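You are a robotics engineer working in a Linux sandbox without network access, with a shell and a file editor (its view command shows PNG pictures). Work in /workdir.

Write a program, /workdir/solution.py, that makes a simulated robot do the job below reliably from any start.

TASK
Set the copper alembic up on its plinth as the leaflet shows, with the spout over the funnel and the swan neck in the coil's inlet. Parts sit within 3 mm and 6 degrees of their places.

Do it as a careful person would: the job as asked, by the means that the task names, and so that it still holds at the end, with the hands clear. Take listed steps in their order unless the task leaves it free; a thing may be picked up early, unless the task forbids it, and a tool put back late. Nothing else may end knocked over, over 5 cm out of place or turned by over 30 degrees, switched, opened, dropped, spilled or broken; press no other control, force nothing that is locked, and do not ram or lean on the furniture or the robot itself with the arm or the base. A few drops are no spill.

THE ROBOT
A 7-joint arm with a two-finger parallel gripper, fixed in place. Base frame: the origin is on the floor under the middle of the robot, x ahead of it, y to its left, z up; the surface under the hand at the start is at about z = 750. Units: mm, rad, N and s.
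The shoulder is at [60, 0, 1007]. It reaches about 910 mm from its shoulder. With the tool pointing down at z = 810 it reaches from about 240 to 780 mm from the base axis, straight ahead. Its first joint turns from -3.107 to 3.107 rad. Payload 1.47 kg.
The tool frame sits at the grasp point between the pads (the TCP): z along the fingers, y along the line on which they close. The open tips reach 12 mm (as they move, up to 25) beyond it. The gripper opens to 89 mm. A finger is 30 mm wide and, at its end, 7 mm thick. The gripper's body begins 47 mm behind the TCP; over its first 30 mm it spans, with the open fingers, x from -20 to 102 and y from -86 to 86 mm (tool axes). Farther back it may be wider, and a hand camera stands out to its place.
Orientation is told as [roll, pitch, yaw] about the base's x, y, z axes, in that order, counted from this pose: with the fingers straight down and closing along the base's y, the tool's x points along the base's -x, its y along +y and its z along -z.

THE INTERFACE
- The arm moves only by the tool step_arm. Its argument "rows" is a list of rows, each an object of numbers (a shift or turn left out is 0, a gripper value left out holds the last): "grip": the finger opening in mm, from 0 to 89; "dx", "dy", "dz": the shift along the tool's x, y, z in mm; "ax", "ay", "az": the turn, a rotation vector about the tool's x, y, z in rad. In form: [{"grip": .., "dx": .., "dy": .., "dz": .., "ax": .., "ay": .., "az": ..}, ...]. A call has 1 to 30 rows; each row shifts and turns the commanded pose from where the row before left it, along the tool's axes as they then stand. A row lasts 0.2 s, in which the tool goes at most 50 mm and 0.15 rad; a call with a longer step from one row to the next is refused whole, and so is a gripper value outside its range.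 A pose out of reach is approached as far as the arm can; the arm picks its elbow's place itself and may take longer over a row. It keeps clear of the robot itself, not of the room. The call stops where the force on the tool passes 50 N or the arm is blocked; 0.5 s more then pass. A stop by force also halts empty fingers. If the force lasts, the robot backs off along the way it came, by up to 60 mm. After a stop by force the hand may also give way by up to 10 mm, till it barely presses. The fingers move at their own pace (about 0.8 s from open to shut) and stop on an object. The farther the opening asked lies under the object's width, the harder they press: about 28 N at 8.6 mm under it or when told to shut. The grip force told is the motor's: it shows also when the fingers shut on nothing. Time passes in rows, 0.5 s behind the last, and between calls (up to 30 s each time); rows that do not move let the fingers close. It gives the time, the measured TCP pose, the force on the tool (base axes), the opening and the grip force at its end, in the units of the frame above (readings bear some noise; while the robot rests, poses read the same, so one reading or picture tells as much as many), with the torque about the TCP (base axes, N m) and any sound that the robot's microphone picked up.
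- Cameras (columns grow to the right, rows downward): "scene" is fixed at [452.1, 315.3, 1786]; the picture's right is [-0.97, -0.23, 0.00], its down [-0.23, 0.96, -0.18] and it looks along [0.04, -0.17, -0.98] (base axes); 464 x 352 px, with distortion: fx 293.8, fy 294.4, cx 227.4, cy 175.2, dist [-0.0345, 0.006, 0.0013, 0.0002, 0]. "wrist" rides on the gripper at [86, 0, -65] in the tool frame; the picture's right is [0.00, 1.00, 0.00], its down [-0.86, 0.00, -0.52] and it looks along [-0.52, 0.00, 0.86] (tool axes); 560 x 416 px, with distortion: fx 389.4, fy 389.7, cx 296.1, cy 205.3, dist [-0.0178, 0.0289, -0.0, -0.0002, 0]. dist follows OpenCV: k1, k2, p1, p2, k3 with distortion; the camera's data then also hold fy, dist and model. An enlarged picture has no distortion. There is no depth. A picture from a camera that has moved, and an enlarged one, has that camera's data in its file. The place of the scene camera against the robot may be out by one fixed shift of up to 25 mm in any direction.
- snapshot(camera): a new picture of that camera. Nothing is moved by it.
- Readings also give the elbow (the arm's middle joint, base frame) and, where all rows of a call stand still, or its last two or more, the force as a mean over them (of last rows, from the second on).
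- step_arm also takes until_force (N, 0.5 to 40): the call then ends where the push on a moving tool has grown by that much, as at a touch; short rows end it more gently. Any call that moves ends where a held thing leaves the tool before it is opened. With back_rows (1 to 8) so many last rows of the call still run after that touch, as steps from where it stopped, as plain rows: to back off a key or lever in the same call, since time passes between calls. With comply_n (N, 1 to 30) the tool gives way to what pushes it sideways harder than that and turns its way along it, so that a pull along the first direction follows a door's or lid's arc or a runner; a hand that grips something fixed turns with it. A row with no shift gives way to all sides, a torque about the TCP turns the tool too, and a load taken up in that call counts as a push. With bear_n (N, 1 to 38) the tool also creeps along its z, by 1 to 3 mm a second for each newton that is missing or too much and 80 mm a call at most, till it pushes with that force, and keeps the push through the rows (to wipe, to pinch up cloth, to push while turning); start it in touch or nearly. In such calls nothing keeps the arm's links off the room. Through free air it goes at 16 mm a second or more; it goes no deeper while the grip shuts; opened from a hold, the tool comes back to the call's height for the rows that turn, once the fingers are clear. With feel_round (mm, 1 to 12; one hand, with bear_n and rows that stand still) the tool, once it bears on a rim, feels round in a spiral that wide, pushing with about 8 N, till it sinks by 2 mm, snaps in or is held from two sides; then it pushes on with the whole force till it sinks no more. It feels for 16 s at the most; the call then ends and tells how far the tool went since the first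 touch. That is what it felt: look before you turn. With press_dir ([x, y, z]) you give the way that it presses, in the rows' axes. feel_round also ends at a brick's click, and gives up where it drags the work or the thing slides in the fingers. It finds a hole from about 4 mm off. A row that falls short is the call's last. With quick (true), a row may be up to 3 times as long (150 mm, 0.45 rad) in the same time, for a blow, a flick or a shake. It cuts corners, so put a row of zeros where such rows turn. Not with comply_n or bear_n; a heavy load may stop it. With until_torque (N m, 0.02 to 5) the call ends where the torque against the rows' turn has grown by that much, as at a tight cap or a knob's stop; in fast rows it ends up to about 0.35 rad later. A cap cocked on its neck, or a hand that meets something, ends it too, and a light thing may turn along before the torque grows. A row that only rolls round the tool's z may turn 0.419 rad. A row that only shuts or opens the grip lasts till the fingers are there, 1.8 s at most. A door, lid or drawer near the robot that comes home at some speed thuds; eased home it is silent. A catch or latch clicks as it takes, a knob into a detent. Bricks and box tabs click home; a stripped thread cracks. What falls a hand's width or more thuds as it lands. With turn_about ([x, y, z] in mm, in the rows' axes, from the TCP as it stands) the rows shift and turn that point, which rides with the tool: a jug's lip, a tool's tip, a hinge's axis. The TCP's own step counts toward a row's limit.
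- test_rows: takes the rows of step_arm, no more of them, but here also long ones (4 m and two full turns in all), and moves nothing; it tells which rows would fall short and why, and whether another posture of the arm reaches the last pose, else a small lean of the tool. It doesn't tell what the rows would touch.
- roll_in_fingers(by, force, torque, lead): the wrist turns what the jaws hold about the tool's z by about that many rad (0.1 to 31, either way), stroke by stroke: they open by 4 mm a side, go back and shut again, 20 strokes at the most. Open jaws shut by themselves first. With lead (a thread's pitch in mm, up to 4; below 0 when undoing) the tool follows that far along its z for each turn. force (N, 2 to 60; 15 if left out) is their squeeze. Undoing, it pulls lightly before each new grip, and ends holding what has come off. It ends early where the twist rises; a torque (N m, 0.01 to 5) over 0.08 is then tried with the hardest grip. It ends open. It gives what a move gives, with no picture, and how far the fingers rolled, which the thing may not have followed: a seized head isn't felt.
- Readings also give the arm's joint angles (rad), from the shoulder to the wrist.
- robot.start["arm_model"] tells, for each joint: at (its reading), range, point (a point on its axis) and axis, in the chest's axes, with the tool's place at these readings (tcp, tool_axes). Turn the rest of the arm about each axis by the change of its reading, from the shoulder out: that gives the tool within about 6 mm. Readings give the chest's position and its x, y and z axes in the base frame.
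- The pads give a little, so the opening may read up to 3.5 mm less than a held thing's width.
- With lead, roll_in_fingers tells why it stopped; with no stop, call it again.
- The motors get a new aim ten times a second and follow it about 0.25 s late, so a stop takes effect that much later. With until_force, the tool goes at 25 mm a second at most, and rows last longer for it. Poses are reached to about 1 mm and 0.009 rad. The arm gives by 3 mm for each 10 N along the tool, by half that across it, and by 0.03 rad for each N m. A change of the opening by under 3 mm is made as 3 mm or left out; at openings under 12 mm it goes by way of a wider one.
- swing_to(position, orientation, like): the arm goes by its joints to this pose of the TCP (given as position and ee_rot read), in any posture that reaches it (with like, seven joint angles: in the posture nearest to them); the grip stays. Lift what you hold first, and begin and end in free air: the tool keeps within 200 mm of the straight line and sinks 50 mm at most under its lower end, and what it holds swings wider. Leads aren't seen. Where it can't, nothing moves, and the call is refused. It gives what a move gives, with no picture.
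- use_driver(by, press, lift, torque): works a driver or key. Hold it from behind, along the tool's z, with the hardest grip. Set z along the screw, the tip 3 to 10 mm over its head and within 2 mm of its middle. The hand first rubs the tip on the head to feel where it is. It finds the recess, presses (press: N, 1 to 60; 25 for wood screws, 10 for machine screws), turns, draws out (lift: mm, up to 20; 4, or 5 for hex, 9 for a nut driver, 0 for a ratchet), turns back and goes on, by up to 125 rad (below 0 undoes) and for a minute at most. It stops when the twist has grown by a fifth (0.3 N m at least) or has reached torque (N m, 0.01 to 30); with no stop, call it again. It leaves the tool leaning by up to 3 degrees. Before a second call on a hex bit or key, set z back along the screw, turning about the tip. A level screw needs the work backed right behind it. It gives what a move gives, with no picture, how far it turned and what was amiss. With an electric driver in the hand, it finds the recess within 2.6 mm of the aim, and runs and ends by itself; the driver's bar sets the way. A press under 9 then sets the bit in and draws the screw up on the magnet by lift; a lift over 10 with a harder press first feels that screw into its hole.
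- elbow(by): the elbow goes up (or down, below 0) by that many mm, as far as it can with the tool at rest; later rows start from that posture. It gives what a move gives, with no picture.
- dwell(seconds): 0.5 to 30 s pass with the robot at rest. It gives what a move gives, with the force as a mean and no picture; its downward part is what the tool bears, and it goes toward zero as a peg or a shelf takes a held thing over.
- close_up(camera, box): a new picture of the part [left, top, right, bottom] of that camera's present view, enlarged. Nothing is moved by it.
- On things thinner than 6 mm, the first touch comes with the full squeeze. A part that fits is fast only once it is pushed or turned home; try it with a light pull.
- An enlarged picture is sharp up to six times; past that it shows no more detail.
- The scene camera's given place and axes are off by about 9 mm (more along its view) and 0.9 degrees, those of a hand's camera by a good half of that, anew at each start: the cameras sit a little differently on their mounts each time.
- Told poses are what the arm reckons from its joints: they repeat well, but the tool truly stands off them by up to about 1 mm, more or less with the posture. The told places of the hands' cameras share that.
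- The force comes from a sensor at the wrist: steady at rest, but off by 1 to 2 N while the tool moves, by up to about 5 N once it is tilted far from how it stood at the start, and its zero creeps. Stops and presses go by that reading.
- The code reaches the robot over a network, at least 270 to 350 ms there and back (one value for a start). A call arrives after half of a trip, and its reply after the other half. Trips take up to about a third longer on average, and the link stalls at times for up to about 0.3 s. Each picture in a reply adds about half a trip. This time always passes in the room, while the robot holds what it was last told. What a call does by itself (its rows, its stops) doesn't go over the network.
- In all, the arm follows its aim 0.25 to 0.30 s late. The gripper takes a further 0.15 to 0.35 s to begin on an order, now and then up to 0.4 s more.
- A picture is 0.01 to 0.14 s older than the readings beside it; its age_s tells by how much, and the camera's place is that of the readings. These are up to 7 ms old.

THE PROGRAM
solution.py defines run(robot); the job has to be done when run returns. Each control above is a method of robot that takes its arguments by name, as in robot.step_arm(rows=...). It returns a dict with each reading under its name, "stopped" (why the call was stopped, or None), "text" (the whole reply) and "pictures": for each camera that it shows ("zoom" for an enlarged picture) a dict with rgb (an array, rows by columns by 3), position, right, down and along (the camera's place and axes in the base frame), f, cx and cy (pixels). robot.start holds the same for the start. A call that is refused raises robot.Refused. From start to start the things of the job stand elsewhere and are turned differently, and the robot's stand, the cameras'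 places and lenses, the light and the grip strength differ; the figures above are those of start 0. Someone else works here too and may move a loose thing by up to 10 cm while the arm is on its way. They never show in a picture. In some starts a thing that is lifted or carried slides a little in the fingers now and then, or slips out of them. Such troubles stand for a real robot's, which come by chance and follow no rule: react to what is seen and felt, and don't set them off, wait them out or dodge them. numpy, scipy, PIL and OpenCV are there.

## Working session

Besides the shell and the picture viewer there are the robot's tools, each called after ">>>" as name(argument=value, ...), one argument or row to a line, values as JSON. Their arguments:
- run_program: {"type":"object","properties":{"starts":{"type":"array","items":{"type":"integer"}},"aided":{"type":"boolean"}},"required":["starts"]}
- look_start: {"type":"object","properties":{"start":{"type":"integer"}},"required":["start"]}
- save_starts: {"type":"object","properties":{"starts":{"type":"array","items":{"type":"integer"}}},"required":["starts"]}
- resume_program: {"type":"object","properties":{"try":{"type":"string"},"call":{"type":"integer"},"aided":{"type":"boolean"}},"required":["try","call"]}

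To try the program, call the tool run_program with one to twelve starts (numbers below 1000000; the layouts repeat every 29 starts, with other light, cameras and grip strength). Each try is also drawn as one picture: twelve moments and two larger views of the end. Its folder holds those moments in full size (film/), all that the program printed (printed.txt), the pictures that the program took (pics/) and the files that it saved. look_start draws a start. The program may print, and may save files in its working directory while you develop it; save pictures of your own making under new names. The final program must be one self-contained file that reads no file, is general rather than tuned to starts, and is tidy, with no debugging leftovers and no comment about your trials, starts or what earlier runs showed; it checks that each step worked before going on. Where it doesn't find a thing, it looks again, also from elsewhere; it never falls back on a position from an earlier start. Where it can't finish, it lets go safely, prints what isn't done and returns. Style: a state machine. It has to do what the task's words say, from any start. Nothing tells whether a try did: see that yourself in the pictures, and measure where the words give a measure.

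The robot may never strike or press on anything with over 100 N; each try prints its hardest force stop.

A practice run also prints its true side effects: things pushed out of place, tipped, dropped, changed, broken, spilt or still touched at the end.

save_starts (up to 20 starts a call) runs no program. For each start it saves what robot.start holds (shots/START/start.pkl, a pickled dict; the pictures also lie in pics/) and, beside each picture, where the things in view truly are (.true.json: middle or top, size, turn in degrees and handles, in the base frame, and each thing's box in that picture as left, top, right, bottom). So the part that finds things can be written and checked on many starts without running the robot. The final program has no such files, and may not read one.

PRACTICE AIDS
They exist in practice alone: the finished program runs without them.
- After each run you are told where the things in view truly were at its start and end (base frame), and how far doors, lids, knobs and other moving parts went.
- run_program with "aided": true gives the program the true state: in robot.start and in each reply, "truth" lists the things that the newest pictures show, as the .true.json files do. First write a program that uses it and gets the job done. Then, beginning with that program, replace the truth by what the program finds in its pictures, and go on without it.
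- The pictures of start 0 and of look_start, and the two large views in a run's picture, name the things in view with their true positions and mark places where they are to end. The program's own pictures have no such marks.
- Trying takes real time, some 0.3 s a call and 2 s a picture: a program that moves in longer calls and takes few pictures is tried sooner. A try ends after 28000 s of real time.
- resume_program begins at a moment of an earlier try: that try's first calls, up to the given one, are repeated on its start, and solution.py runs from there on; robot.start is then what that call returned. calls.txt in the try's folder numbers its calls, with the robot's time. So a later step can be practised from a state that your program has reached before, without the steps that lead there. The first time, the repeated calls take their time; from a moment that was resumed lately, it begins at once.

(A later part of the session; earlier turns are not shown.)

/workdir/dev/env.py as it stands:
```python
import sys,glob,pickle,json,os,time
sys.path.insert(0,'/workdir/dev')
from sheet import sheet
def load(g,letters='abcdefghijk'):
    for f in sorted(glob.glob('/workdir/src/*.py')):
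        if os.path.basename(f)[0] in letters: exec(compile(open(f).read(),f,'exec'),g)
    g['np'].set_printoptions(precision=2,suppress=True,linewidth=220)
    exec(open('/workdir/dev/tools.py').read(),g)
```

```bash
cd /workdir && ls runs/013_start4 runs/013_start4/film; grep -v swing runs/013_start4/log.txt | cut -c1-200 | head -150
```

```text
runs/013_start4:
calls.txt
film
film.png
log.txt
out.pkl
pics
printed.txt
solution.py

runs/013_start4/film:
00_0s.png
01_24s.png
02_47s.png
03_103s.png
04_134s.png
05_172s.png
06_220s.png
07_283s.png
08_352s.png
09_436s.png
10_542s.png
11_667s.png
   0.0 c   0 FIND_PLINTH 
   6.1 c   1 SURVEY 
  47.0 c   6    fit0 leaflet         leaflet     v[7, 8, 9, 10, 11, 12, 13, 14] sup 0.80 n 1716 d[0.37 4.27 0.  ] r[-0.03  0.   -0.01] sd[0.18 0.25 0.1 ] [0.05 0.06 0.07]
  47.0 c  57    mount [ 3.8   3.62 -6.26] plinth [703.2    0.37 773.  ] missing [] {'thermometer': np.float64(6.852107279995032)}
  47.0 c  57 CHOOSE 
  47.0 c  59 INSPECT burner
  83.9 c  59    fit1 refit           burner      v[15, 16] sup 0.76 n  531 d[-0.06  0.02  0.49] r[-0.25 -0.01 -0.14] sd[0.13 0.14 0.31] [1.94 0.63 5.24]
  83.9 c  60    plan cost 4.6 w40 lean 10>30 src[480.26 -71.56 756.01] tilt 20 dst[703.15  90.37 773.05] tcp[-0.    0.92 37.09]
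  83.9 c  60 GRASP burner
  89.4 c  60    fit2 refit           burner      v[17] sup 0.71 n  244 d[-0.14  0.14 -0.03] r[-0.03  0.08 -0.02] sd[0.36 0.16 0.4 ] [0.47 0.5  0.82]
  91.4 c  60    feel touched=False left[ 0.19 -0.15  0.16] df[0.3 0.1 0.5] dt[-0.01  0.01 -0.02] None
  93.9 c  60    feel touched=False left[-0.56  0.04 -0.74] df[-0.1 -0.2 -0.2] dt[0.02 0.   0.02] None
  96.1 c  60    grip 0 gap 38.9 force 28.3 f[-0.2 -0.3  0.7] dz 0.5 q[-0.21  0.24  0.05  2.27 -0.06  0.81 -0.12]
  98.2 c  60    fit3 look_at_load    burner      v[18] sup 0.75 n  212 d[ 0.78 -0.2  -0.94] r[ 0.26 -0.02 -0.14] sd[0.36 0.19 0.43] [0.7  0.81 1.02]
  98.2 c  60 CARRY burner
 102.9 c  60 INSERT burner
 102.9 c  60    fit4 look_at_load    burner      v[19] sup 0.66 n  215 d[1.64 0.05 1.48] r[-0.12 -1.5   0.07] sd[0.3  0.16 0.36] [0.44 0.69 0.53]
 102.9 c  60    fit5 group 1 v[19] sup 0.82 n  903 d[-0.06  0.69 -0.61] r0.03 sd[0.07 0.16 0.13]
 105.7 c  60    fit6 look_at_load    burner      v[20] sup 0.69 n  214 d[ 0.03 -0.01  0.08] r[-0.01 -0.18  0.01] sd[0.22 0.14 0.27] [0.26 0.47 0.28]
 105.7 c  60    fit7 group 1 v[19, 20] sup 0.79 n 1648 d[-0.07  0.06 -0.1 ] r0.02 sd[0.05 0.12 0.1 ]
 110.9 c  60    feel touched=True left[0.75 0.51 4.13] df[0.1 0.1 1. ] dt[0.01 0.   0.  ] stopped in row 11: the force on the tool changed by as much as was asked; the commanded pose now lies on the r
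 110.9 c  60 RELEASE burner
 112.3 c  60    grip 52.0 gap 51.5 force 0.0 f[ 0.2 -0.2  0.5] dz 0.0 q[-0.02  0.91  0.01  1.17  0.49  1.25  1.1 ]
 114.8 c  60    fit8 group 1 v[21] sup 0.61 n 1113 d[-0.05 -0.18  0.02] r0.03 sd[0.07 0.17 0.14]
 114.8 c  60    fit9 refit           burner      v[21] sup 0.71 n  210 d[-0.    1.05  0.35] r[-0.03  0.   -0.  ] sd[0.16 0.4  0.23] [0.27 0.26 1.15]
 114.8 c  60    placed off[-1.03 -0.    0.35] misfit[1.01 0.35 0.03]
 114.8 c  60 CHOOSE burner
 114.8 c  60 INSPECT stove ring
 126.4 c  61    fit10 refit           stove ring  v[22, 23] sup 0.69 n 2046 d[ 0.02  0.77 -1.55] r[-0.26  0.7   1.75] sd[0.07 0.08 0.2 ] [0.19 0.21 0.29]
 126.4 c  62    plan cost 3.8 w58 lean 15>30 src[530.57 375.28 757.46] tilt 16 dst[702.96  90.94 772.36] tcp[ 5.3  -3.06 56.6 ]
 126.4 c  62 GRASP stove ring
 131.8 c  62    fit11 refit           stove ring  v[24] sup 0.68 n 1058 d[ 0.03  0.27 -0.11] r[-0.06 -0.06 -0.1 ] sd[0.09 0.22 0.24] [0.21 0.23 0.27]
 133.8 c  62    feel touched=False left[0.4  0.65 0.32] df[-0.1  0.3  0.3] dt[-0.04 -0.03  0.01] None
 136.3 c  62    feel touched=False left[0.51 0.46 0.02] df[0.2 0.  0.1] dt[-0.01  0.04  0.  ] None
 138.5 c  62    grip 0 gap 58.0 force 27.3 f[0.1 0.  0.7] dz 0.4 q[0.61 0.62 0.   1.65 0.33 0.87 1.75]
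 140.6 c  62    fit12 look_at_load    stove ring  v[25] sup 0.61 n  957 d[ 0.09 -0.29  0.34] r[-0.13  0.09  0.13] sd[0.15 0.12 0.18] [0.19 0.14 0.24]
 140.6 c  62 CARRY stove ring
 148.0 c  62 INSERT stove ring
 148.0 c  62    fit13 look_at_load    stove ring  v[26] sup 0.68 n  965 d[-0.02 -0.03  0.16] r[-0.08  0.01 -0.01] sd[0.14 0.11 0.17] [0.17 0.13 0.21]
 148.0 c  62    fit14 group 2 v[26] sup 0.66 n 1180 d[ 0.15 -0.76  0.03] r0.01 sd[0.06 0.15 0.18]
 151.5 c  63    fit15 look_at_load    stove ring  v[27] sup 0.63 n  961 d[-0.01 -0.01  0.04] r[0.01 0.05 0.  ] sd[0.13 0.1  0.16] [0.15 0.14 0.18]
 151.5 c  63    fit16 group 2 v[26, 27] sup 0.64 n 2090 d[ 0.12 -0.3  -0.16] r-0.05 sd[0.05 0.11 0.12]
 157.1 c  63    feel touched=True left[-0.15 -0.06  3.78] df[-0.2  0.1  0.9] dt[ 0.   -0.03  0.02] stopped in row 13: the force on the tool changed by as much as was asked; the commanded pose now lies
 157.1 c  63 RELEASE stove ring
 158.5 c  63    grip 70.0 gap 69.9 force 0.1 f[-0.1  0.3  0.6] dz 0.0 q[ 0.23  0.79  0.12  1.35 -0.68  1.14 -1.19]
 161.0 c  63    fit17 group 2 v[28] sup 0.41 n 1933 d[-0.08 -0.42  0.06] r0.02 sd[0.06 0.11 0.11]
 161.0 c  63    fit18 refit           stove ring  v[28] sup 0.66 n  945 d[-0.27  0.15  0.28] r[ 0.14 -0.02  0.08] sd[0.09 0.25 0.15] [0.17 0.16 0.24]
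 161.0 c  63    placed off[-0.22 -0.26  0.28] misfit[0.26 0.28 0.14]
 161.0 c  63 CHOOSE stove ring
 161.0 c  63 INSPECT boiler
 169.0 c  63    fit19 refit           boiler      v[29, 30] sup 0.75 n 1239 d[-0.11 -0.15  0.59] r[ 0.05 -0.1   0.03] sd[0.11 0.13 0.17] [0.26 0.25 5.73]
 169.0 c  64    plan cost 3.5 w49 lean 10>10 src[695.5  348.87 759.01] tilt 0 dst[703.2   89.44 819.28] tcp[ 1.46 -2.52 77.52]
 169.0 c  64 GRASP boiler
 174.2 c  64    fit20 refit           boiler      v[31] sup 0.72 n  628 d[-0.06 -0.29 -0.33] r[-0.06  0.07  0.  ] sd[0.16 0.13 0.3 ] [0.27 0.27 0.86]
 176.2 c  64    feel touched=False left[-0.47 -0.71 -0.51] df[-0.1 -0.2  0.1] dt[ 0.03 -0.01 -0.01] None
 178.7 c  64    feel touched=False left[ 0.33 -1.25 -0.78] df[ 0.  -0.1  0. ] dt[0.01 0.01 0.02] None
 180.7 c  64    grip 0 gap 47.6 force 27.2 f[ 0.1 -0.2  0.4] dz -0.1 q[ 0.49  0.9   0.02  1.13 -0.01  0.93 -0.03]
 182.8 c  64    fit21 look_at_load    boiler      v[32] sup 0.83 n  501 d[ 1.4  -0.29 -0.99] r[-0.06 -0.11 -0.05] sd[0.19 0.16 0.19] [0.31 0.23 1.13]
 182.8 c  64 CARRY boiler
 186.4 c  64 INSERT boiler
 186.4 c  64    fit22 look_at_load    boiler      v[33] sup 0.77 n  499 d[ 0.05  0.01 -0.05] r[-0.05 -0.   -0.01] sd[0.18 0.14 0.19] [0.25 0.23 0.56]
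 186.4 c  64    fit23 group 3 v[33] sup 0.67 n 1221 d[0.3  1.06 0.56] r-0.03 sd[0.08 0.11 0.19]
 189.3 c  64    fit24 look_at_load    boiler      v[34] sup 0.77 n  502 d[ 0.02 -0.01 -0.02] r[-0.03  0.03 -0.01] sd[0.16 0.12 0.17] [0.19 0.22 0.28]
 189.3 c  64    fit25 group 3 v[33, 34] sup 0.65 n 2189 d[-0.56 -0.    0.11] r0.17 sd[0.06 0.08 0.14]
 194.8 c  64    feel touched=True left[0.03 0.11 3.23] df[ 0.2 -0.1  1.3] dt[-0.01 -0.07  0.01] stopped in row 12: the force on the tool changed by as much as was asked; the commanded pose now lies on
 194.8 c  64 RELEASE boiler
 196.7 c  64    grip 61.0 gap 60.7 force 0.0 f[ 0.1 -0.1  0.3] dz 0.0 q[ 0.18  0.53 -0.06  1.58  0.07  0.86 -0.17]
 199.1 c  65    fit26 group 3 v[35] sup 0.30 n 2690 d[0.49 0.23 0.28] r-0.17 sd[0.09 0.11 0.19]
 199.1 c  65    fit27 refit           boiler      v[35] sup 0.66 n  635 d[-0.43  0.15  0.02] r[ 0.03 -0.25 -0.  ] sd[0.12 0.1  0.21] [0.19 0.19 1.15]
 199.1 c  65    placed off[-0.26 -0.56  0.02] misfit[0.74 0.02 0.25]
 199.1 c  65 CHOOSE boiler
 199.1 c  65 INSPECT column
 208.5 c  65    fit28 refit           column      v[36, 37] sup 0.77 n 1227 d[0.21 0.02 0.03] r[-0.19 -0.12 -0.01] sd[0.1  0.1  0.18] [0.25 0.27 5.73]
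 208.5 c  66    plan cost 3.3 w49 lean 0>0 src[558.72 268.56 759.17] tilt 0 dst[703.47  90.69 879.23] tcp[-0.    0.   50.77]
 208.5 c  66 GRASP column
 213.7 c  66    fit29 refit           column      v[38] sup 0.83 n  608 d[-0.51 -0.1  -0.19] r[-0.21  0.14  0.  ] sd[0.19 0.14 0.31] [0.28 0.25 0.86]
 215.7 c  66    feel touched=False left[0.37 0.41 0.35] df[0.1 0.1 0. ] dt[-0.01  0.02  0.  ] None
 218.2 c  66    feel touched=False left[-0.33  0.46  0.15] df[ 0.  -0.1 -0.1] dt[0.01 0.   0.  ] None
 220.4 c  66    grip 0 gap 48.8 force 28.2 f[ 0.2 -0.1  0.7] dz 0.3 q[ 0.5   0.51 -0.01  1.81  0.01  0.82 -0.03]
 222.5 c  66    fit30 look_at_load    column      v[39] sup 0.84 n  503 d[ 0.13 -0.29  0.26] r[-0.1   0.16  0.  ] sd[0.19 0.11 0.22] [0.24 0.2  1.15]
 222.5 c  66 CARRY column
 226.4 c  66 INSERT column
 226.4 c  66    fit31 look_at_load    column      v[40] sup 0.82 n  503 d[ 0.03  0.02 -0.03] r[0.02 0.01 0.  ] sd[0.18 0.1  0.21] [0.23 0.2  0.57]
 226.4 c  66    fit32 group 4 v[40] sup 0.60 n 1770 d[-0.76 -0.47 -0.61] r0.07 sd[0.08 0.08 0.17]
 229.3 c  66    fit33 look_at_load    column      v[41] sup 0.84 n  505 d[-0.01  0.    0.01] r[ 0.02  0.02 -0.  ] sd[0.16 0.09 0.18] [0.19 0.19 0.29]
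 229.3 c  66    fit34 group 4 v[40, 41] sup 0.59 n 3484 d[ 0.04 -0.01 -0.08] r0.03 sd[0.05 0.06 0.12]
 235.5 c  66    feel touched=True left[0.13 0.08 3.74] df[0.1 0.1 1.1] dt[-0.02  0.02  0.01] stopped in row 15: the force on the tool changed by as much as was asked; the commanded pose now lies on th
 235.5 c  66 RELEASE column
 237.2 c  66    grip 61.0 gap 60.7 force 0.0 f[0.  0.1 0.6] dz 0.0 q[ 0.21  0.67 -0.1   1.2   0.07  1.28 -0.15]
 239.7 c  67    fit35 group 4 v[42] sup 0.55 n 1955 d[-0.39 -0.1  -0.05] r0.02 sd[0.08 0.08 0.17]
 239.7 c  67    fit36 refit           column      v[42] sup 0.76 n  607 d[0.15 0.12 0.13] r[-0.14  0.07  0.  ] sd[0.15 0.1  0.22] [0.2  0.18 1.15]
 239.7 c  67    placed off[-0.29 -0.73  0.13] misfit[0.78 0.13 0.16]
 239.7 c  67 CHOOSE column
 239.7 c  67 INSPECT sieve
 249.7 c  67    fit37 refit           sieve       v[43, 44] sup 0.71 n  585 d[ 0.29  0.2  -0.43] r[-0.03 -0.34 -0.01] sd[0.14 0.14 0.31] [2.03 0.36 5.15]
 249.7 c  69    plan cost 4.5 w12 lean 9>30 src[482.71 140.49 756.85] tilt 21 dst[702.37  90.11 888.49] tcp[-0.    1.43 71.98]
 249.7 c  69 GRASP sieve
 256.1 c  69    fit38 refit           sieve       v[45] sup 0.75 n  306 d[ 0.08 -0.32 -0.1 ] r[ 0.04 -0.    0.03] sd[0.28 0.13 0.43] [0.38 0.42 0.77]
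 258.1 c  69    feel touched=False left[-0.37  0.23  0.29] df[0.  0.  0.1] dt[-0.01  0.    0.  ] None
 260.6 c  69    feel touched=False left[-0.24 -0.5   0.06] df[ 0.   0.  -0.1] dt[0.01 0.01 0.01] None
 262.3 c  69    grip 0 gap 11.5 force 27.7 f[-0.1 -0.1  0.4] dz 0.1 q[0.31 0.16 0.01 2.27 0.05 0.86 0.28]
 264.3 c  69    fit39 look_at_load    sieve       v[46] sup 0.81 n  267 d[-0.   -0.18  0.23] r[ 0.47  0.16 -0.26] sd[0.5  0.32 0.53] [0.63 0.48 1.01]
 264.3 c  69 CARRY sieve
 270.5 c  69 INSERT sieve
 270.5 c  69    fit40 look_at_load    sieve       v[47] sup 0.72 n  267 d[ 0.13  0.05 -0.12] r[-0.01 -0.02  0.  ] sd[0.38 0.25 0.42] [0.36 0.4  0.51]
 270.5 c  69    fit41 group 5 v[47] sup 0.74 n 1432 d[ 0.74 -0.43 -0.53] r0.05 sd[0.15 0.18 0.23]
 273.4 c  69    fit42 look_at_load    sieve       v[48] sup 0.73 n  267 d[ 0.02  0.01 -0.02] r[ 0.   -0.01 -0.  ] sd[0.25 0.19 0.29] [0.22 0.3  0.27]
 273.4 c  70    fit43 group 5 v[47, 48] sup 0.71 n 2966 d[ 0.26 -0.14  0.  ] r-0.01 sd[0.11 0.13 0.16]
 286.6 c  70    feel touched=True left[-0.38  0.96  3.8 ] df[ 0.  -0.3  0.9] dt[ 0.02 -0.01  0.01] stopped in row 15: the force on the tool changed by as much as was asked; the commanded pose now lies
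 286.6 c  70 RELEASE sieve
 288.1 c  70    grip 24.0 gap 23.7 force 0.1 f[-0.1 -0.3  0.4] dz 0.0 q[ 0.2   0.43  0.09  1.61 -0.62  0.92 -1.75]
 290.6 c  70    fit44 group 5 v[49] sup 0.68 n 1818 d[ 0.1  -0.12  0.21] r0.02 sd[0.14 0.16 0.18]
 290.6 c  70    fit45 refit           sieve       v[49] sup 0.70 n  113 d[0.08 0.04 0.02] r[-0.02  0.03  0.  ] sd[0.36 0.37 0.26] [0.28 0.28 1.15]
 290.6 c  70    placed off[-0.44 -0.61  0.02] misfit[0.74 0.02 0.04]
 290.6 c  70 CHOOSE sieve
 290.6 c  70 INSPECT helmet
 300.2 c  70    fit46 refit           helmet      v[50, 51] sup 0.71 n  558 d[-0.33 -0.32 -0.34] r[ 1.17 -0.48 -0.45] sd[0.13 0.13 0.3 ] [1.46 0.38 5.45]
 300.2 c  72    plan cost 4.5 w57 lean 36>50 src[839.44 180.86 754.35] tilt 14 dst[703.49  89.41 919.17] tcp[-2.06 -7.69 36.51]
 300.2 c  72 GRASP helmet
 307.4 c  72    fit47 refit           helmet      v[52] sup 0.69 n  292 d[ 0.28  0.01 -0.21] r[-0.1  -0.18  0.06] sd[0.14 0.14 0.4 ] [0.36 0.35 0.82]
 310.2 c  72    feel touched=False left[ 0.38  0.69 -1.06] df[0.1 0.2 0. ] dt[-0.01  0.01 -0.01] None
 312.7 c  72    feel touched=False left[-0.26 -0.34 -0.92] df[ 0.1 -0.3  0.3] dt[0.04 0.04 0.02] None
 314.7 c  72    grip 0 gap 55.2 force 27.6 f[-0.2 -0.2  0.4] dz -0.5 q[ 0.29  1.13 -0.01  0.99 -0.65  0.58  0.99]
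 316.8 c  72    fit48 look_at_load    helmet      v[53] sup 0.74 n  208 d[ 0.41 -0.26 -0.21] r[-0.05  0.17 -0.21] sd[0.35 0.2  0.36] [0.88 0.31 0.76]
 316.8 c  72 CARRY helmet
 321.0 c  72 INSERT helmet
 321.0 c  72    fit49 look_at_load    helmet      v[54] sup 0.68 n  208 d[-0.08 -0.05 -0.03] r[ 0.07 -0.1   0.06] sd[0.31 0.14 0.31] [0.47 0.3  0.43]
 321.0 c  72    fit50 group 6 v[54] sup 0.78 n 1083 d[-0.33  0.99  0.56] r0.01 sd[0.18 0.19 0.36]
 324.3 c  72    fit51 look_at_load    helmet      v[55] sup 0.68 n  208 d[-0.02 -0.01  0.04] r[0.01 0.   0.01] sd[0.24 0.12 0.24] [0.26 0.28 0.25]
 324.3 c  73    fit52 group 6 v[54, 55] sup 0.78 n 2172 d[0.17 0.1  0.14] r-0.07 sd[0.15 0.15 0.26]
 330.2 c  73    feel touched=False left[0.62 0.36 0.77] df[0.2 0.  0.3] dt[-0.01  0.   -0.01] None
 330.2 c  73 RELEASE helmet
 331.7 c  73    grip 69.0 gap 68.3 force 0.1 f[ 0.  -0.1  0.3] dz -0.3 q[ 0.59  0.56 -0.24  1.54 -0.85  1.1   1.86]
 334.1 c  73    fit53 group 6 v[56] sup 0.52 n 2222 d[0.01 0.38 0.5 ] r-0.04 sd[0.09 0.09 0.2 ]
 334.1 c  73    fit54 refit           helmet      v[56] sup 0.62 n  293 d[-0.22 -0.09 -0.27] r[-0.06  0.12  0.  ] sd[0.12 0.13 0.26] [0.22 0.22 1.15]
 334.1 c  73    placed off[-0.29 -0.95 -0.27] misfit[0.92 0.27 0.13]
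 334.1 c  73 CHOOSE helmet
 334.1 c  73 INSPECT pedestal
 346.3 c  73    fit55 refit           pedestal    v[57, 58] sup 0.82 n  928 d[ 0.   -0.04  0.67] r[-0.    0.01 -0.01] sd[0.13 0.14 0.19] [0.21 0.18 5.73]
 346.3 c  74    plan cost 3.6 w50 lean 0>0 src[538.72  25.46 758.92] tilt 0 dst[703.56 -49.05 773.3 ] tcp[ 0.    0.   95.62]
 346.3 c  74 GRASP pedestal
 351.8 c  74    fit56 refit           pedestal    v[59] sup 0.82 n  471 d[0.17 0.07 0.09] r[-0.03  0.12  0.  ] sd[0.24 0.14 0.34] [0.2  0.22 0.86]
 353.8 c  74    feel touched=False left[-0.11  0.03 -0.03] df[-0.1  0.1 -0.2] dt[ 0.   -0.03 -0.02] None
 356.2 c  74    feel touched=False left[-0.61  0.2  -1.13] df[ 0.  -0.1  0.1] dt[0.   0.02 0.01] None
 358.7 c  74    grip 0 gap 49.7 force 27.9 f[ 0.2 -0.5  0.3] dz 0.4 q[ 0.06  0.18 -0.01  2.17  0.01  0.79  0.05]
 360.8 c  74    fit57 look_at_load    pedestal    v[60] sup 0.72 n  479 d[ 0.23 -0.26 -0.45] r[-0.17 -0.17 -0.  ] sd[0.24 0.13 0.25] [0.15 0.16 1.15]
 360.8 c  74 CARRY pedestal
 363.6 c  74 INSERT pedestal
 363.6 c  75    fit58 look_at_load    pedestal    v[61] sup 0.71 n  479 d[ 0.08  0.   -0.05] r[-0.01 -0.07  0.  ] sd[0.22 0.12 0.23] [0.15 0.17 0.57]
 363.6 c  75    fit59 group 7 v[61] sup 0.61 n 1987 d[-0.64 -0.53 -0.91] r-0.14 sd[0.06 0.06 0.11]
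```

View /workdir/runs/013_start4/film.png

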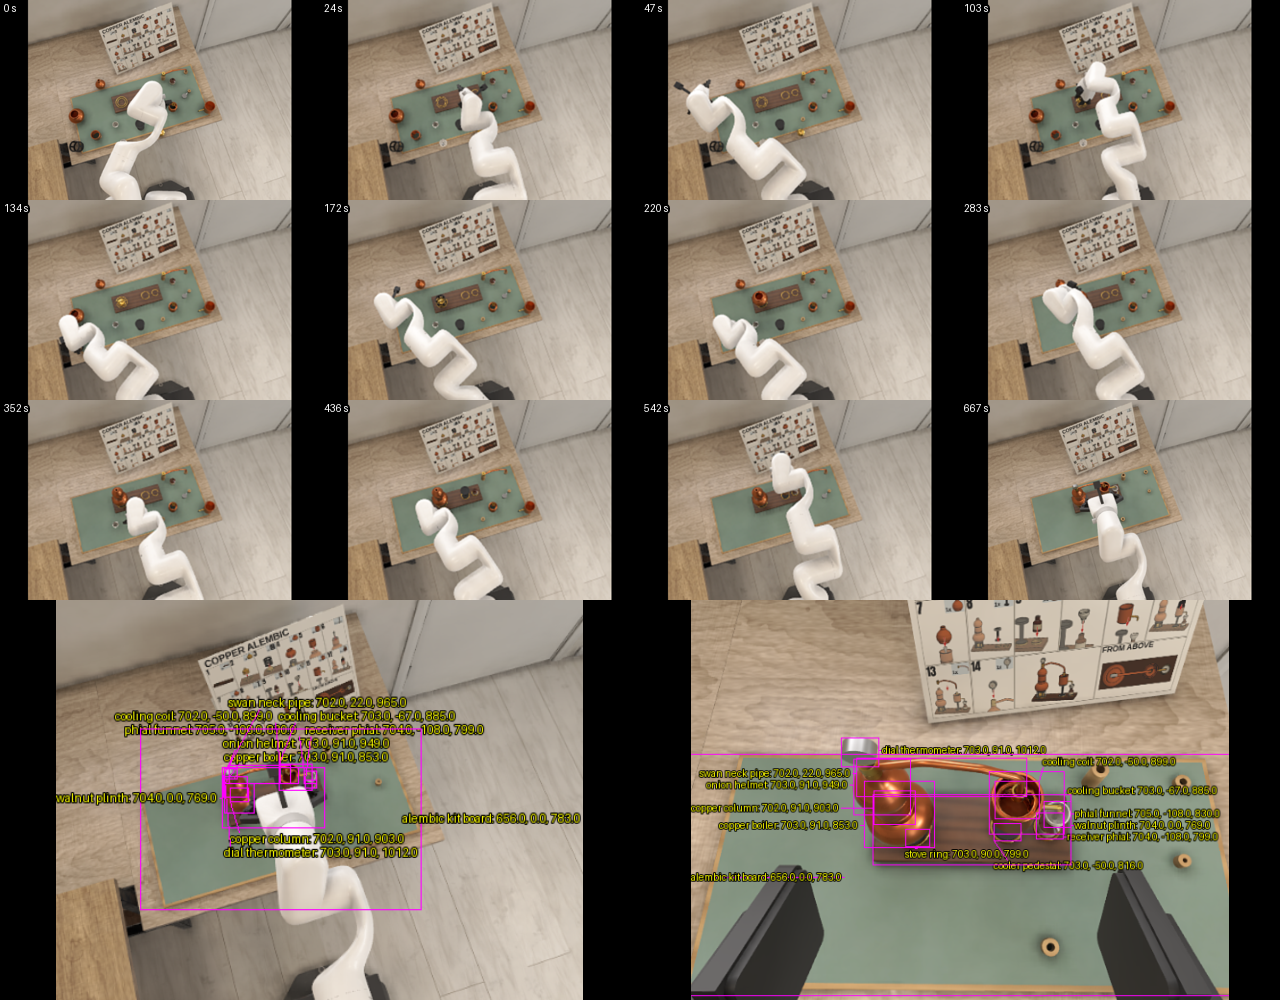

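```bash
cd /workdir && grep -v swing runs/013_start4/log.txt | cut -c1-170 | sed -n '150,400p' | grep -v -e 'feel touched=False' -e 'CHOOSE' -e CARRY -e INSERT -e GRASP; grep -c swing runs/013_start4/log.txt; grep -e refused runs/013_start*/log.txt | cut -c1-250
```

```text
 363.6 c  75    fit59 group 7 v[61] sup 0.61 n 1987 d[-0.64 -0.53 -0.91] r-0.14 sd[0.06 0.06 0.11]
 366.5 c  75    fit60 look_at_load    pedestal    v[62] sup 0.71 n  479 d[ 0.04 -0.01 -0.05] r[-0.03  0.04 -0.  ] sd[0.19 0.11 0.2 ] [0.14 0.16 0.29]
 366.5 c  75    fit61 group 7 v[61, 62] sup 0.60 n 3742 d[ 0.03  0.11 -0.01] r0.01 sd[0.05 0.04 0.08]
 372.3 c  75    feel touched=True left[ 0.41 -0.32  3.55] df[ 0.  -0.1  1.5] dt[ 0.01 -0.03 -0.02] stopped in row 13: the force on the tool changed by as much as was aske
 372.3 c  75 RELEASE pedestal
 373.6 c  75    grip 62.0 gap 62.1 force 0.0 f[ 0.1 -0.3  0.3] dz -0.1 q[-0.05  0.69 -0.04  1.34  0.03  1.11 -0.09]
 376.0 c  75    fit62 group 7 v[63] sup 0.53 n 2271 d[ 0.14 -0.11  0.21] r0.04 sd[0.06 0.06 0.12]
 376.0 c  75    fit63 refit           pedestal    v[63] sup 0.76 n  458 d[-0.   -0.57  0.22] r[-0.06  0.1   0.  ] sd[0.18 0.11 0.23] [0.15 0.17 1.15]
 376.0 c  75    placed off[ 0.62 -0.08  0.22] misfit[0.57 0.22 0.12]
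 376.0 c  75 INSPECT phial
 385.4 c  75    fit64 refit           phial       v[64, 65] sup 0.76 n  702 d[ 0.12  0.21 -0.09] r[-0.13 -0.17  0.  ] sd[0.12 0.13 0.28] [0.42 0.39 5.73]
 385.4 c  77    plan cost 3.6 w32 lean 10>10 src[ 739.85 -223.45  758.59] tilt 0 dst[ 703.15 -107.57  772.56] tcp[-0.   -3.22 42.27]
 392.8 c  77    fit65 refit           phial       v[66] sup 0.72 n  316 d[-0.16  0.1   0.02] r[-0.01  0.03 -0.  ] sd[0.25 0.14 0.45] [0.37 0.44 0.86]
 399.2 c  77    grip 0 gap 32.0 force 27.8 f[ 0.  -0.4  0.5] dz -0.2 q[-0.34  0.92  0.01  1.21  0.07  0.85 -0.37]
 401.3 c  77    fit66 look_at_load    phial       v[67] sup 0.81 n  301 d[ 0.31 -0.31 -0.69] r[-0.14  0.06 -0.07] sd[0.47 0.12 0.46] [0.4  0.46 1.13]
 406.1 c  77    fit67 look_at_load    phial       v[68] sup 0.79 n  302 d[-0.12  0.03 -0.14] r[0.02 0.04 0.01] sd[0.36 0.11 0.35] [0.32 0.41 0.57]
 406.1 c  77    fit68 group 8 v[68] sup 0.74 n  813 d[0.13 0.28 0.15] r-0.01 sd[0.09 0.07 0.17]
 409.0 c  77    fit69 look_at_load    phial       v[69] sup 0.81 n  301 d[ 0. -0. -0.] r[0.05 0.04 0.01] sd[0.25 0.1  0.25] [0.22 0.33 0.28]
 409.0 c  77    fit70 group 8 v[68, 69] sup 0.74 n 1546 d[-0.05 -0.04  0.  ] r0.01 sd[0.07 0.06 0.14]
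 414.5 c  77    feel touched=True left[ 0.43 -0.57  3.08] df[0.1 0.1 0.8] dt[ 0.    0.   -0.01] stopped in row 12: the force on the tool changed by as much as was asked; 
 414.5 c  77 RELEASE phial
 416.0 c  77    grip 44.0 gap 44.4 force 0.1 f[ 0.  -0.2  0.2] dz -0.1 q[-0.39  0.76  0.23  1.44  0.02  0.9  -1.29]
 418.5 c  78    fit71 group 8 v[70] sup 0.63 n  953 d[ 0.18 -0.3   0.12] r0.01 sd[0.08 0.08 0.17]
 418.5 c  78    fit72 refit           phial       v[70] sup 0.76 n  323 d[ 0.38 -0.13  0.  ] r[ 0.05 -0.02 -0.  ] sd[0.13 0.15 0.28] [0.24 0.23 1.15]
 418.5 c  78    placed off[0.11 0.39 0.  ] misfit[0.36 0.   0.05]
 418.5 c  78 INSPECT funnel
 429.7 c  78    fit73 refit           funnel      v[71, 72] sup 0.90 n  420 d[-0.21  0.04 -0.6 ] r[ 0.32  0.06 -0.  ] sd[0.4  0.34 0.29] [1.19 1.52 5.73]
 429.7 c  78    plan cost 3.7 w32 lean 0>0 src[584.44 153.21 758.76] tilt 0 dst[ 703.45 -107.64  812.83] tcp[-0.    0.   45.55]
 436.5 c  79    fit74 refit           funnel      v[73] sup 0.92 n  218 d[ 0.02 -0.    0.01] r[ 0.01  0.06 -0.  ] sd[0.34 0.21 0.43] [0.53 0.5  0.86]
 443.0 c  79    grip 0 gap 31.5 force 28.1 f[0.1 0.  0.3] dz 0.4 q[ 0.28  0.46  0.    1.92 -0.01  0.77  0.03]
 445.0 c  79    fit75 look_at_load    funnel      v[74] sup 0.60 n  211 d[ 0.5  -0.29 -0.06] r[-0.14 -0.11 -0.  ] sd[0.5  0.23 0.59] [0.66 0.63 1.15]
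 452.1 c  79    fit76 look_at_load    funnel      v[75] sup 0.74 n  212 d[ 0.09 -0.05 -0.1 ] r[-0.   0.1 -0. ] sd[0.36 0.18 0.41] [0.44 0.53 0.57]
 452.1 c  79    fit77 group 9 v[75] sup 0.67 n 1365 d[0.16 0.   0.25] r-0.01 sd[0.06 0.1  0.19]
 455.0 c  79    fit78 look_at_load    funnel      v[76] sup 0.76 n  209 d[ 0.04 -0.01 -0.05] r[-0.01  0.04  0.  ] sd[0.25 0.15 0.28] [0.26 0.41 0.29]
 455.0 c  80    fit79 group 9 v[75, 76] sup 0.67 n 2444 d[-0.07 -0.02 -0.16] r-0.01 sd[0.05 0.08 0.15]
 462.0 c  80    feel touched=True left[0.95 0.12 3.13] df[0.2 0.1 0.4] dt[-0.01  0.03  0.  ] stopped in row 19: the force on the tool changed by as much as was asked; the
 462.0 c  80 RELEASE funnel
 463.5 c  80    grip 44.0 gap 43.9 force 0.0 f[0.2 0.2 0. ] dz 0.0 q[ 0.    0.75 -0.25  1.29  0.19  1.12  1.04]
 466.0 c  80    fit80 group 9 v[77] sup 0.57 n 1957 d[-0.3   0.15 -0.04] r0.01 sd[0.06 0.1  0.14]
 466.0 c  80    fit81 refit           funnel      v[77] sup 0.92 n  212 d[0.5  0.13 0.04] r[ 0.02  0.02 -0.  ] sd[0.15 0.22 0.27] [0.27 0.28 1.15]
 466.0 c  80    placed off[0.02 0.86 0.04] misfit[0.93 0.04 0.03]
 466.0 c  80 INSPECT bucket
 476.0 c  80    fit82 refit           bucket      v[78, 79] sup 0.73 n 1151 d[-0.   -0.26 -0.93] r[ 0.68  0.19 -0.79] sd[0.13 0.13 0.19] [0.26 0.28 0.44]
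 476.0 c  81    plan cost 3.4 w56 lean 0>0 src[ 528.   -367.47  759.36] tilt 0 dst[703.21 -49.53 853.91] tcp[ 0.   -0.   63.61]
 481.3 c  81    fit83 refit           bucket      v[80] sup 0.77 n  595 d[-0.57 -0.18 -0.08] r[-0.12 -0.37  0.3 ] sd[0.21 0.14 0.29] [0.26 0.25 0.42]
 488.0 c  81    grip 0 gap 55.2 force 27.9 f[-0.1  0.   0.2] dz 0.3 q[-0.62  0.58 -0.05  1.67  0.04  0.89  2.21]
 490.0 c  81    fit84 look_at_load    bucket      v[81] sup 0.84 n  465 d[ 0.05 -0.35 -0.38] r[-0.33 -0.1  -0.09] sd[0.18 0.1  0.2 ] [0.2  0.18 0.49]
 497.2 c  81    fit85 look_at_load    bucket      v[82] sup 0.81 n  482 d[ 0.02 -0.05  0.01] r[-0.04  0.04  0.02] sd[0.17 0.1  0.19] [0.19 0.18 0.4 ]
 497.2 c  81    fit86 group 10 v[82] sup 0.57 n 2532 d[-0.09 -0.25 -0.38] r-0.03 sd[0.06 0.05 0.13]
 500.1 c  81    fit87 look_at_load    bucket      v[83] sup 0.82 n  479 d[0.   0.   0.01] r[ 0.01  0.02 -0.02] sd[0.15 0.09 0.17] [0.16 0.17 0.25]
 500.1 c  82    fit88 group 10 v[82, 83] sup 0.57 n 5026 d[ 0.06 -0.05 -0.03] r-0.00 sd[0.04 0.03 0.09]
 505.4 c  82    feel touched=True left[0.17 0.3  3.76] df[-0.1 -0.1  0.9] dt[-0.03  0.03  0.  ] stopped in row 10: the force on the tool changed by as much as was asked; 
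 505.4 c  82 RELEASE bucket
 506.9 c  82    grip 68.0 gap 67.6 force 0.1 f[0.3 0.  0. ] dz 0.0 q[-0.43  0.73  0.56  1.23 -0.37  1.28 -0.15]
 509.3 c  82    fit89 group 10 v[84] sup 0.49 n 2653 d[ 0.13  0.26 -0.04] r-0.04 sd[0.06 0.05 0.14]
 509.3 c  82    fit90 refit           bucket      v[84] sup 0.77 n  596 d[-0.15  0.19  0.39] r[-0.06  0.13 -0.07] sd[0.16 0.1  0.21] [0.18 0.18 0.36]
 509.3 c  82    placed off[ 0.37 -0.13  0.37] misfit[0.34 0.39 0.14]
 509.3 c  82 INSPECT coil
 519.0 c  84    fit91 refit           coil        v[85, 86] sup 0.60 n 2081 d[ 0.    0.08 -0.24] r[-0.29 -0.13 -2.43] sd[0.07 0.07 0.17] [0.18 0.17 1.35]
 519.0 c  86    plan cost 3.9 w16 lean 10>10 src[ 591.84 -177.31  758.66] tilt 0 dst[703.32 -49.58 861.46] tcp[ 1.95  7.28 87.61]
 526.6 c  86    fit92 refit           coil        v[87] sup 0.58 n 1044 d[ 0.01 -0.22  0.05] r[ 0.22  0.09 -0.15] sd[0.08 0.16 0.36] [0.21 0.19 0.73]
 532.5 c  86    grip 0 gap 15.6 force 28.1 f[-0.1  0.1  0.1] dz 0.3 q[-0.29  0.41  0.    1.88 -0.22  0.8   1.32]
 534.6 c  86    fit93 look_at_load    coil        v[88] sup 0.58 n  598 d[ 0.2  -0.1  -0.71] r[ 0.19 -0.04  0.13] sd[0.43 0.22 0.36] [0.26 0.22 0.92]
 539.0 c  86    fit94 look_at_load    coil        v[89] sup 0.60 n  614 d[-0.22 -0.04  0.13] r[-0.23  0.2  -0.02] sd[0.34 0.18 0.29] [0.2  0.19 0.53]
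 539.0 c  86    fit95 group 11 v[89] sup 0.59 n 3349 d[ 0.01 -0.22 -0.03] r-0.04 sd[0.06 0.06 0.14]
 542.0 c  86    fit96 look_at_load    coil        v[90] sup 0.59 n  616 d[-0.11  0.01  0.03] r[0.05 0.15 0.01] sd[0.25 0.15 0.23] [0.16 0.16 0.28]
 542.0 c  87    fit97 group 11 v[89, 90] sup 0.59 n 6661 d[-0.09 -0.03  0.15] r0.01 sd[0.04 0.04 0.1 ]
 558.0 c  87    feel touched=True left[-1.88  0.52  3.94] df[0.2 0.  1.2] dt[0.   0.01 0.  ] stopped in row 29: the force on the tool changed by as much as was asked; the
 558.0 c  87 RELEASE coil
 559.4 c  87    grip 28.0 gap 27.6 force 0.1 f[ 0.2 -0.1  0. ] dz -0.1 q[-0.28  0.52  0.27  1.45 -0.2   1.03  0.3 ]
 561.9 c  87    fit98 group 11 v[91] sup 0.54 n 3366 d[-0.32  0.12 -0.06] r-0.02 sd[0.05 0.06 0.12]
 561.9 c  87    fit99 refit           coil        v[91] sup 0.42 n  688 d[-1.46  0.66  0.16] r[ 0.05  0.01 -0.17] sd[0.15 0.1  0.27] [0.17 0.18 0.84]
 561.9 c  87    placed off[-0.39 -1.46  0.16] misfit[1.49 0.16 0.14]
 561.9 c  87 INSPECT swan neck
 574.0 c  88    fit100 refit           swan neck   v[92, 93] sup 0.83 n  779 d[-0.35 -1.93  2.12] r[-2.85  0.35 -0.15] sd[0.23 0.25 0.35] [0.37 0.5  0.14]
 574.0 c  88    plan cost 3.6 w7.6 lean 22>22 src[ 778.32 -179.28  758.76] tilt 0 dst[703.06  90.26 923.61] tcp[63.33 -3.53 90.13]
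 582.5 c  88    fit101 refit           swan neck   v[94] sup 0.75 n  292 d[-0.13 -0.35 -0.07] r[-0.07  0.04 -0.06] sd[0.24 0.44 0.45] [0.38 0.42 0.19]
 588.7 c  88    grip 0 gap 8.1 force 28.1 f[0.5 0.1 0. ] dz -0.2 q[-0.28  0.94  0.01  1.08 -0.32  0.84 -1.58]
 590.7 c  89    fit102 look_at_load    swan neck   v[95] sup 0.81 n  198 d[ 0.35 -0.12  0.47] r[-0.23  0.32 -0.28] sd[0.21 0.33 1.  ] [0.63 0.68 0.32]
 595.1 c  89    fit103 look_at_load    swan neck   v[96] sup 0.74 n  200 d[ 0.08 -0.03  0.1 ] r[-0.09  0.25 -0.03] sd[0.19 0.25 0.6 ] [0.45 0.49 0.25]
 595.1 c  89    fit104 group 12 v[96] sup 0.44 n  858 d[ 0.02  0.38 -0.23] r-0.12 sd[0.17 0.31 0.35]
 598.1 c  89    fit105 look_at_load    swan neck   v[97] sup 0.73 n  200 d[ 0.01 -0.    0.03] r[-0.02  0.06  0.02] sd[0.16 0.19 0.36] [0.27 0.35 0.19]
 598.1 c  90    fit106 group 12 v[96, 97] sup 0.42 n 1794 d[ 0.25 -0.24 -0.5 ] r-0.08 sd[0.11 0.23 0.26]
 605.6 c  90    feel touched=True left[ 0.54 -0.14  2.41] df[-0.1 -0.3  1.1] dt[0.09 0.   0.03] stopped in row 19: the force on the tool changed by as much as was asked; 
 605.6 c  90 RELEASE swan neck
 607.0 c  90    grip 19.6 gap 19.6 force 0.0 f[0.1 0.1 0. ] dz 0.0 q[ 0.11  0.43  0.06  1.41 -0.41  1.16 -1.16]
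 609.5 c  90    fit107 group 12 v[98] sup 0.36 n 1949 d[ 0.27 -0.52 -0.6 ] r0.04 sd[0.14 0.27 0.31]
 609.5 c  90    fit108 refit           swan neck   v[98] sup 0.60 n  286 d[-0.1   0.73 -0.04] r[-0.12 -0.03 -0.32] sd[0.18 0.31 0.28] [0.23 0.25 0.15]
 609.5 c  90    placed off[-0.98 -0.53 -0.18] misfit[1.5  0.04 0.44]
 609.5 c  90 INSPECT thermometer
 620.3 c  90    fit109 refit           thermometer v[99, 100] sup 0.65 n  346 d[ 0.27 -0.1   0.43] r[-2.39 -0.81  1.05] sd[0.18 0.2  0.37] [1.65 2.03 0.9 ]
 620.3 c  92    plan cost 6.9 w28 lean 50>40 src[ 654.91 -289.51  765.12] tilt 90 dst[703.66  89.84 989.28] tcp[  0.   -24.35  42.91]
 627.2 c  92    fit110 refit           thermometer v[101] sup 0.65 n  162 d[ 0.23 -0.14 -0.03] r[0.04 0.03 0.17] sd[0.22 0.25 0.47] [0.56 0.56 0.65]
 633.3 c  92    grip 0 gap 28.1 force 27.7 f[0.  0.5 0.4] dz 0.3 q[-0.3   0.59 -0.03  1.94 -1.83  0.5   2.35]
 635.4 c  92    fit111 look_at_load    thermometer v[102] sup 0.49 n  119 d[ 0.04 -0.14 -0.64] r[ 0.53  0.03 -0.17] sd[1.03 0.41 0.68] [0.7  1.58 1.02]
 645.0 c  92    fit112 look_at_load    thermometer v[103] sup 0.58 n  119 d[-0.2   0.04 -0.39] r[-0.31 -0.12  0.15] sd[0.53 0.25 0.46] [0.44 0.91 0.55]
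 645.0 c  92    fit113 group 13 v[103] sup 0.68 n  605 d[-0.16  0.75  0.79] r-0.05 sd[0.29 0.11 0.16]
 648.0 c  92    fit114 look_at_load    thermometer v[104] sup 0.61 n  119 d[ 0.   -0.02 -0.05] r[-0.05  0.03  0.03] sd[0.32 0.18 0.3 ] [0.25 0.51 0.28]
 648.0 c  93    fit115 group 13 v[103, 104] sup 0.66 n 1354 d[0.04 0.09 0.05] r-0.04 sd[0.2  0.07 0.1 ]
 655.5 c  93    feel touched=True left[0.77 0.05 3.18] df[-0.1 -0.2  0.8] dt[ 0.01 -0.03  0.  ] stopped in row 20: the force on the tool changed by as much as was asked; 
 655.5 c  93 RELEASE thermometer
 657.0 c  93    grip 40.0 gap 39.6 force 0.0 f[0.  0.  0.4] dz 0.0 q[-0.33  0.12  0.49  2.02 -0.43  0.35 -2.65]
 659.4 c  93    fit116 group 13 v[105] sup 0.52 n 1212 d[-0.16 -0.09  0.08] r0.07 sd[0.2  0.09 0.11]
 659.4 c  93    fit117 refit           thermometer v[105] sup 0.67 n  132 d[-0.2  -0.89 -0.21] r[ 0.02 -0.    0.16] sd[0.58 0.18 0.19] [0.28 0.28 1.05]
 659.4 c  93    placed off[-0.27 -0.77 -0.21] misfit[0.81 0.21 0.19]
 659.4 c  93 FINISH thermometer
 666.5 c  93 END
70
```

```bash
cd /workdir && grep swing runs/013_start4/log.txt | cut -c1-130 | awk 'NR%3==1' | head -40; ls runs/013_start4/pics | tail -12
```

```text
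   6.1 c   0    swing 4.0s move 2.60 dq[-0.01  0.    0.   -0.    0.01  0.   -0.  ] e[-0.54  0.02 -0.13] None
  17.6 c   1    swing 3.7s move 1.88 dq[ 0.02 -0.   -0.03  0.    0.   -0.01 -0.  ] e[-0.22  0.24 -0.21] None
  26.8 c   2    swing 2.8s move 1.06 dq[ 0.03  0.   -0.04  0.    0.01 -0.   -0.  ] e[ 0.07  0.03 -0.61] None
  35.3 c   2    swing 2.1s move 0.42 dq[ 0.01  0.   -0.   -0.   -0.    0.    0.  ] e[ 0.56  0.31 -0.36] None
  42.8 c   2    swing 2.0s move 0.30 dq[-0.01 -0.    0.01  0.   -0.01 -0.    0.01] e[-0.34 -0.13  0.34] None
  80.1 c  59    swing 33.1s move 1.37 dq[ 0.05 -0.   -0.05  0.   -0.02 -0.    0.01] e[-0.47 -0.11  0.22] None
 117.9 c  60    swing 3.1s move 1.18 dq[ 0.01 -0.   -0.02  0.    0.01  0.   -0.01] e[-0.37  0.01  0.07] None
 131.8 c  62    swing 1.9s move 0.70 dq[ 0.01  0.   -0.01 -0.    0.01  0.    0.  ] e[-0.36 -0.1   0.21] None
 174.2 c  64    swing 2.3s move 1.05 dq[-0.01  0.    0.02 -0.   -0.02  0.    0.01] e[-0.03  1.    0.66] None
 208.5 c  65    swing 3.8s move 1.93 dq[ 0.03  0.   -0.03  0.    0.01  0.   -0.  ] e[-0.57  0.52 -0.14] None
 244.2 c  67    swing 2.0s move 0.80 dq[-0.06  0.    0.06 -0.    0.02  0.01 -0.01] e[-0.28  0.36  0.19] None
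 293.1 c  70    swing 2.5s move 0.47 dq[-0.01  0.    0.01 -0.01 -0.    0.01  0.  ] e[-0.08  0.03 -0.34] None
 305.5 c  72    swing 1.9s move 0.66 dq[ 0.01 -0.   -0.03  0.01  0.03 -0.01 -0.01] e[-0.13 -0.06 -0.23] None
 340.9 c  73    swing 4.3s move 2.89 dq[ 0.18 -0.   -0.18 -0.   -0.02  0.    0.02] e[-0.31  0.27  0.45] None
 378.3 c  75    swing 2.3s move 0.45 dq[-0. -0.  0.  0.  0. -0. -0.] e[-0.39 -0.21 -0.  ] None
 391.6 c  77    swing 2.6s move 1.29 dq[-0.    0.    0.   -0.   -0.    0.    0.01] e[-0.26  0.22 -0.03] None
 423.4 c  78    swing 2.5s move 0.54 dq[-0.02  0.    0.02 -0.   -0.    0.    0.  ] e[ 0.52 -1.06 -0.01] None
 436.5 c  79    swing 1.6s move 0.49 dq[-0.  0.  0. -0. -0.  0.  0.] e[ 0.45  0.13 -0.11] None
 481.3 c  81    swing 2.7s move 1.34 dq[ 0.04  0.   -0.05 -0.    0.03  0.   -0.02] e[ 0.48 -0.5   0.73] None
 519.0 c  82    swing 3.8s move 1.93 dq[ 0.03 -0.   -0.03  0.    0.01 -0.   -0.  ] e[-0.57  0.27 -0.15] None
 567.3 c  87    swing 2.5s move 0.61 dq[-0.   -0.    0.01  0.01 -0.   -0.    0.  ] e[0.06 0.04 0.42] None
 582.5 c  88    swing 1.3s move 0.10 dq[-0.01  0.    0.01 -0.01 -0.01  0.01  0.01] e[ 0.1   0.09 -0.37] None
 614.6 c  90    swing 1.5s move 0.38 dq[ 0.    0.    0.   -0.01  0.01  0.01 -0.01] e[0.63 0.49 0.27] None
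 664.4 c  93    swing 5.0s move 2.77 dq[-0.    0.    0.   -0.    0.01 -0.   -0.  ] e[ 0.26 -0.32  0.56] None
361_wrist.json
361_wrist.png
366_wrist.json
366_wrist.png
370_wrist.json
370_wrist.png
372_wrist.json
372_wrist.png
377_wrist.json
377_wrist.png
380_wrist.json
380_wrist.png
```

```bash
cd /workdir && python dev/show.py 013_start4 3 1 v99 v100 v101 v103 v105 v106; ls view
```

```text
a.png
leaf.png
leafA.png
leafB.png
leaf_s.png
m_scene_0.png
m_scene_12.png
m_wrist_0.png
m_wrist_18.png
m_wrist_9.png
s.png
s2.png
```

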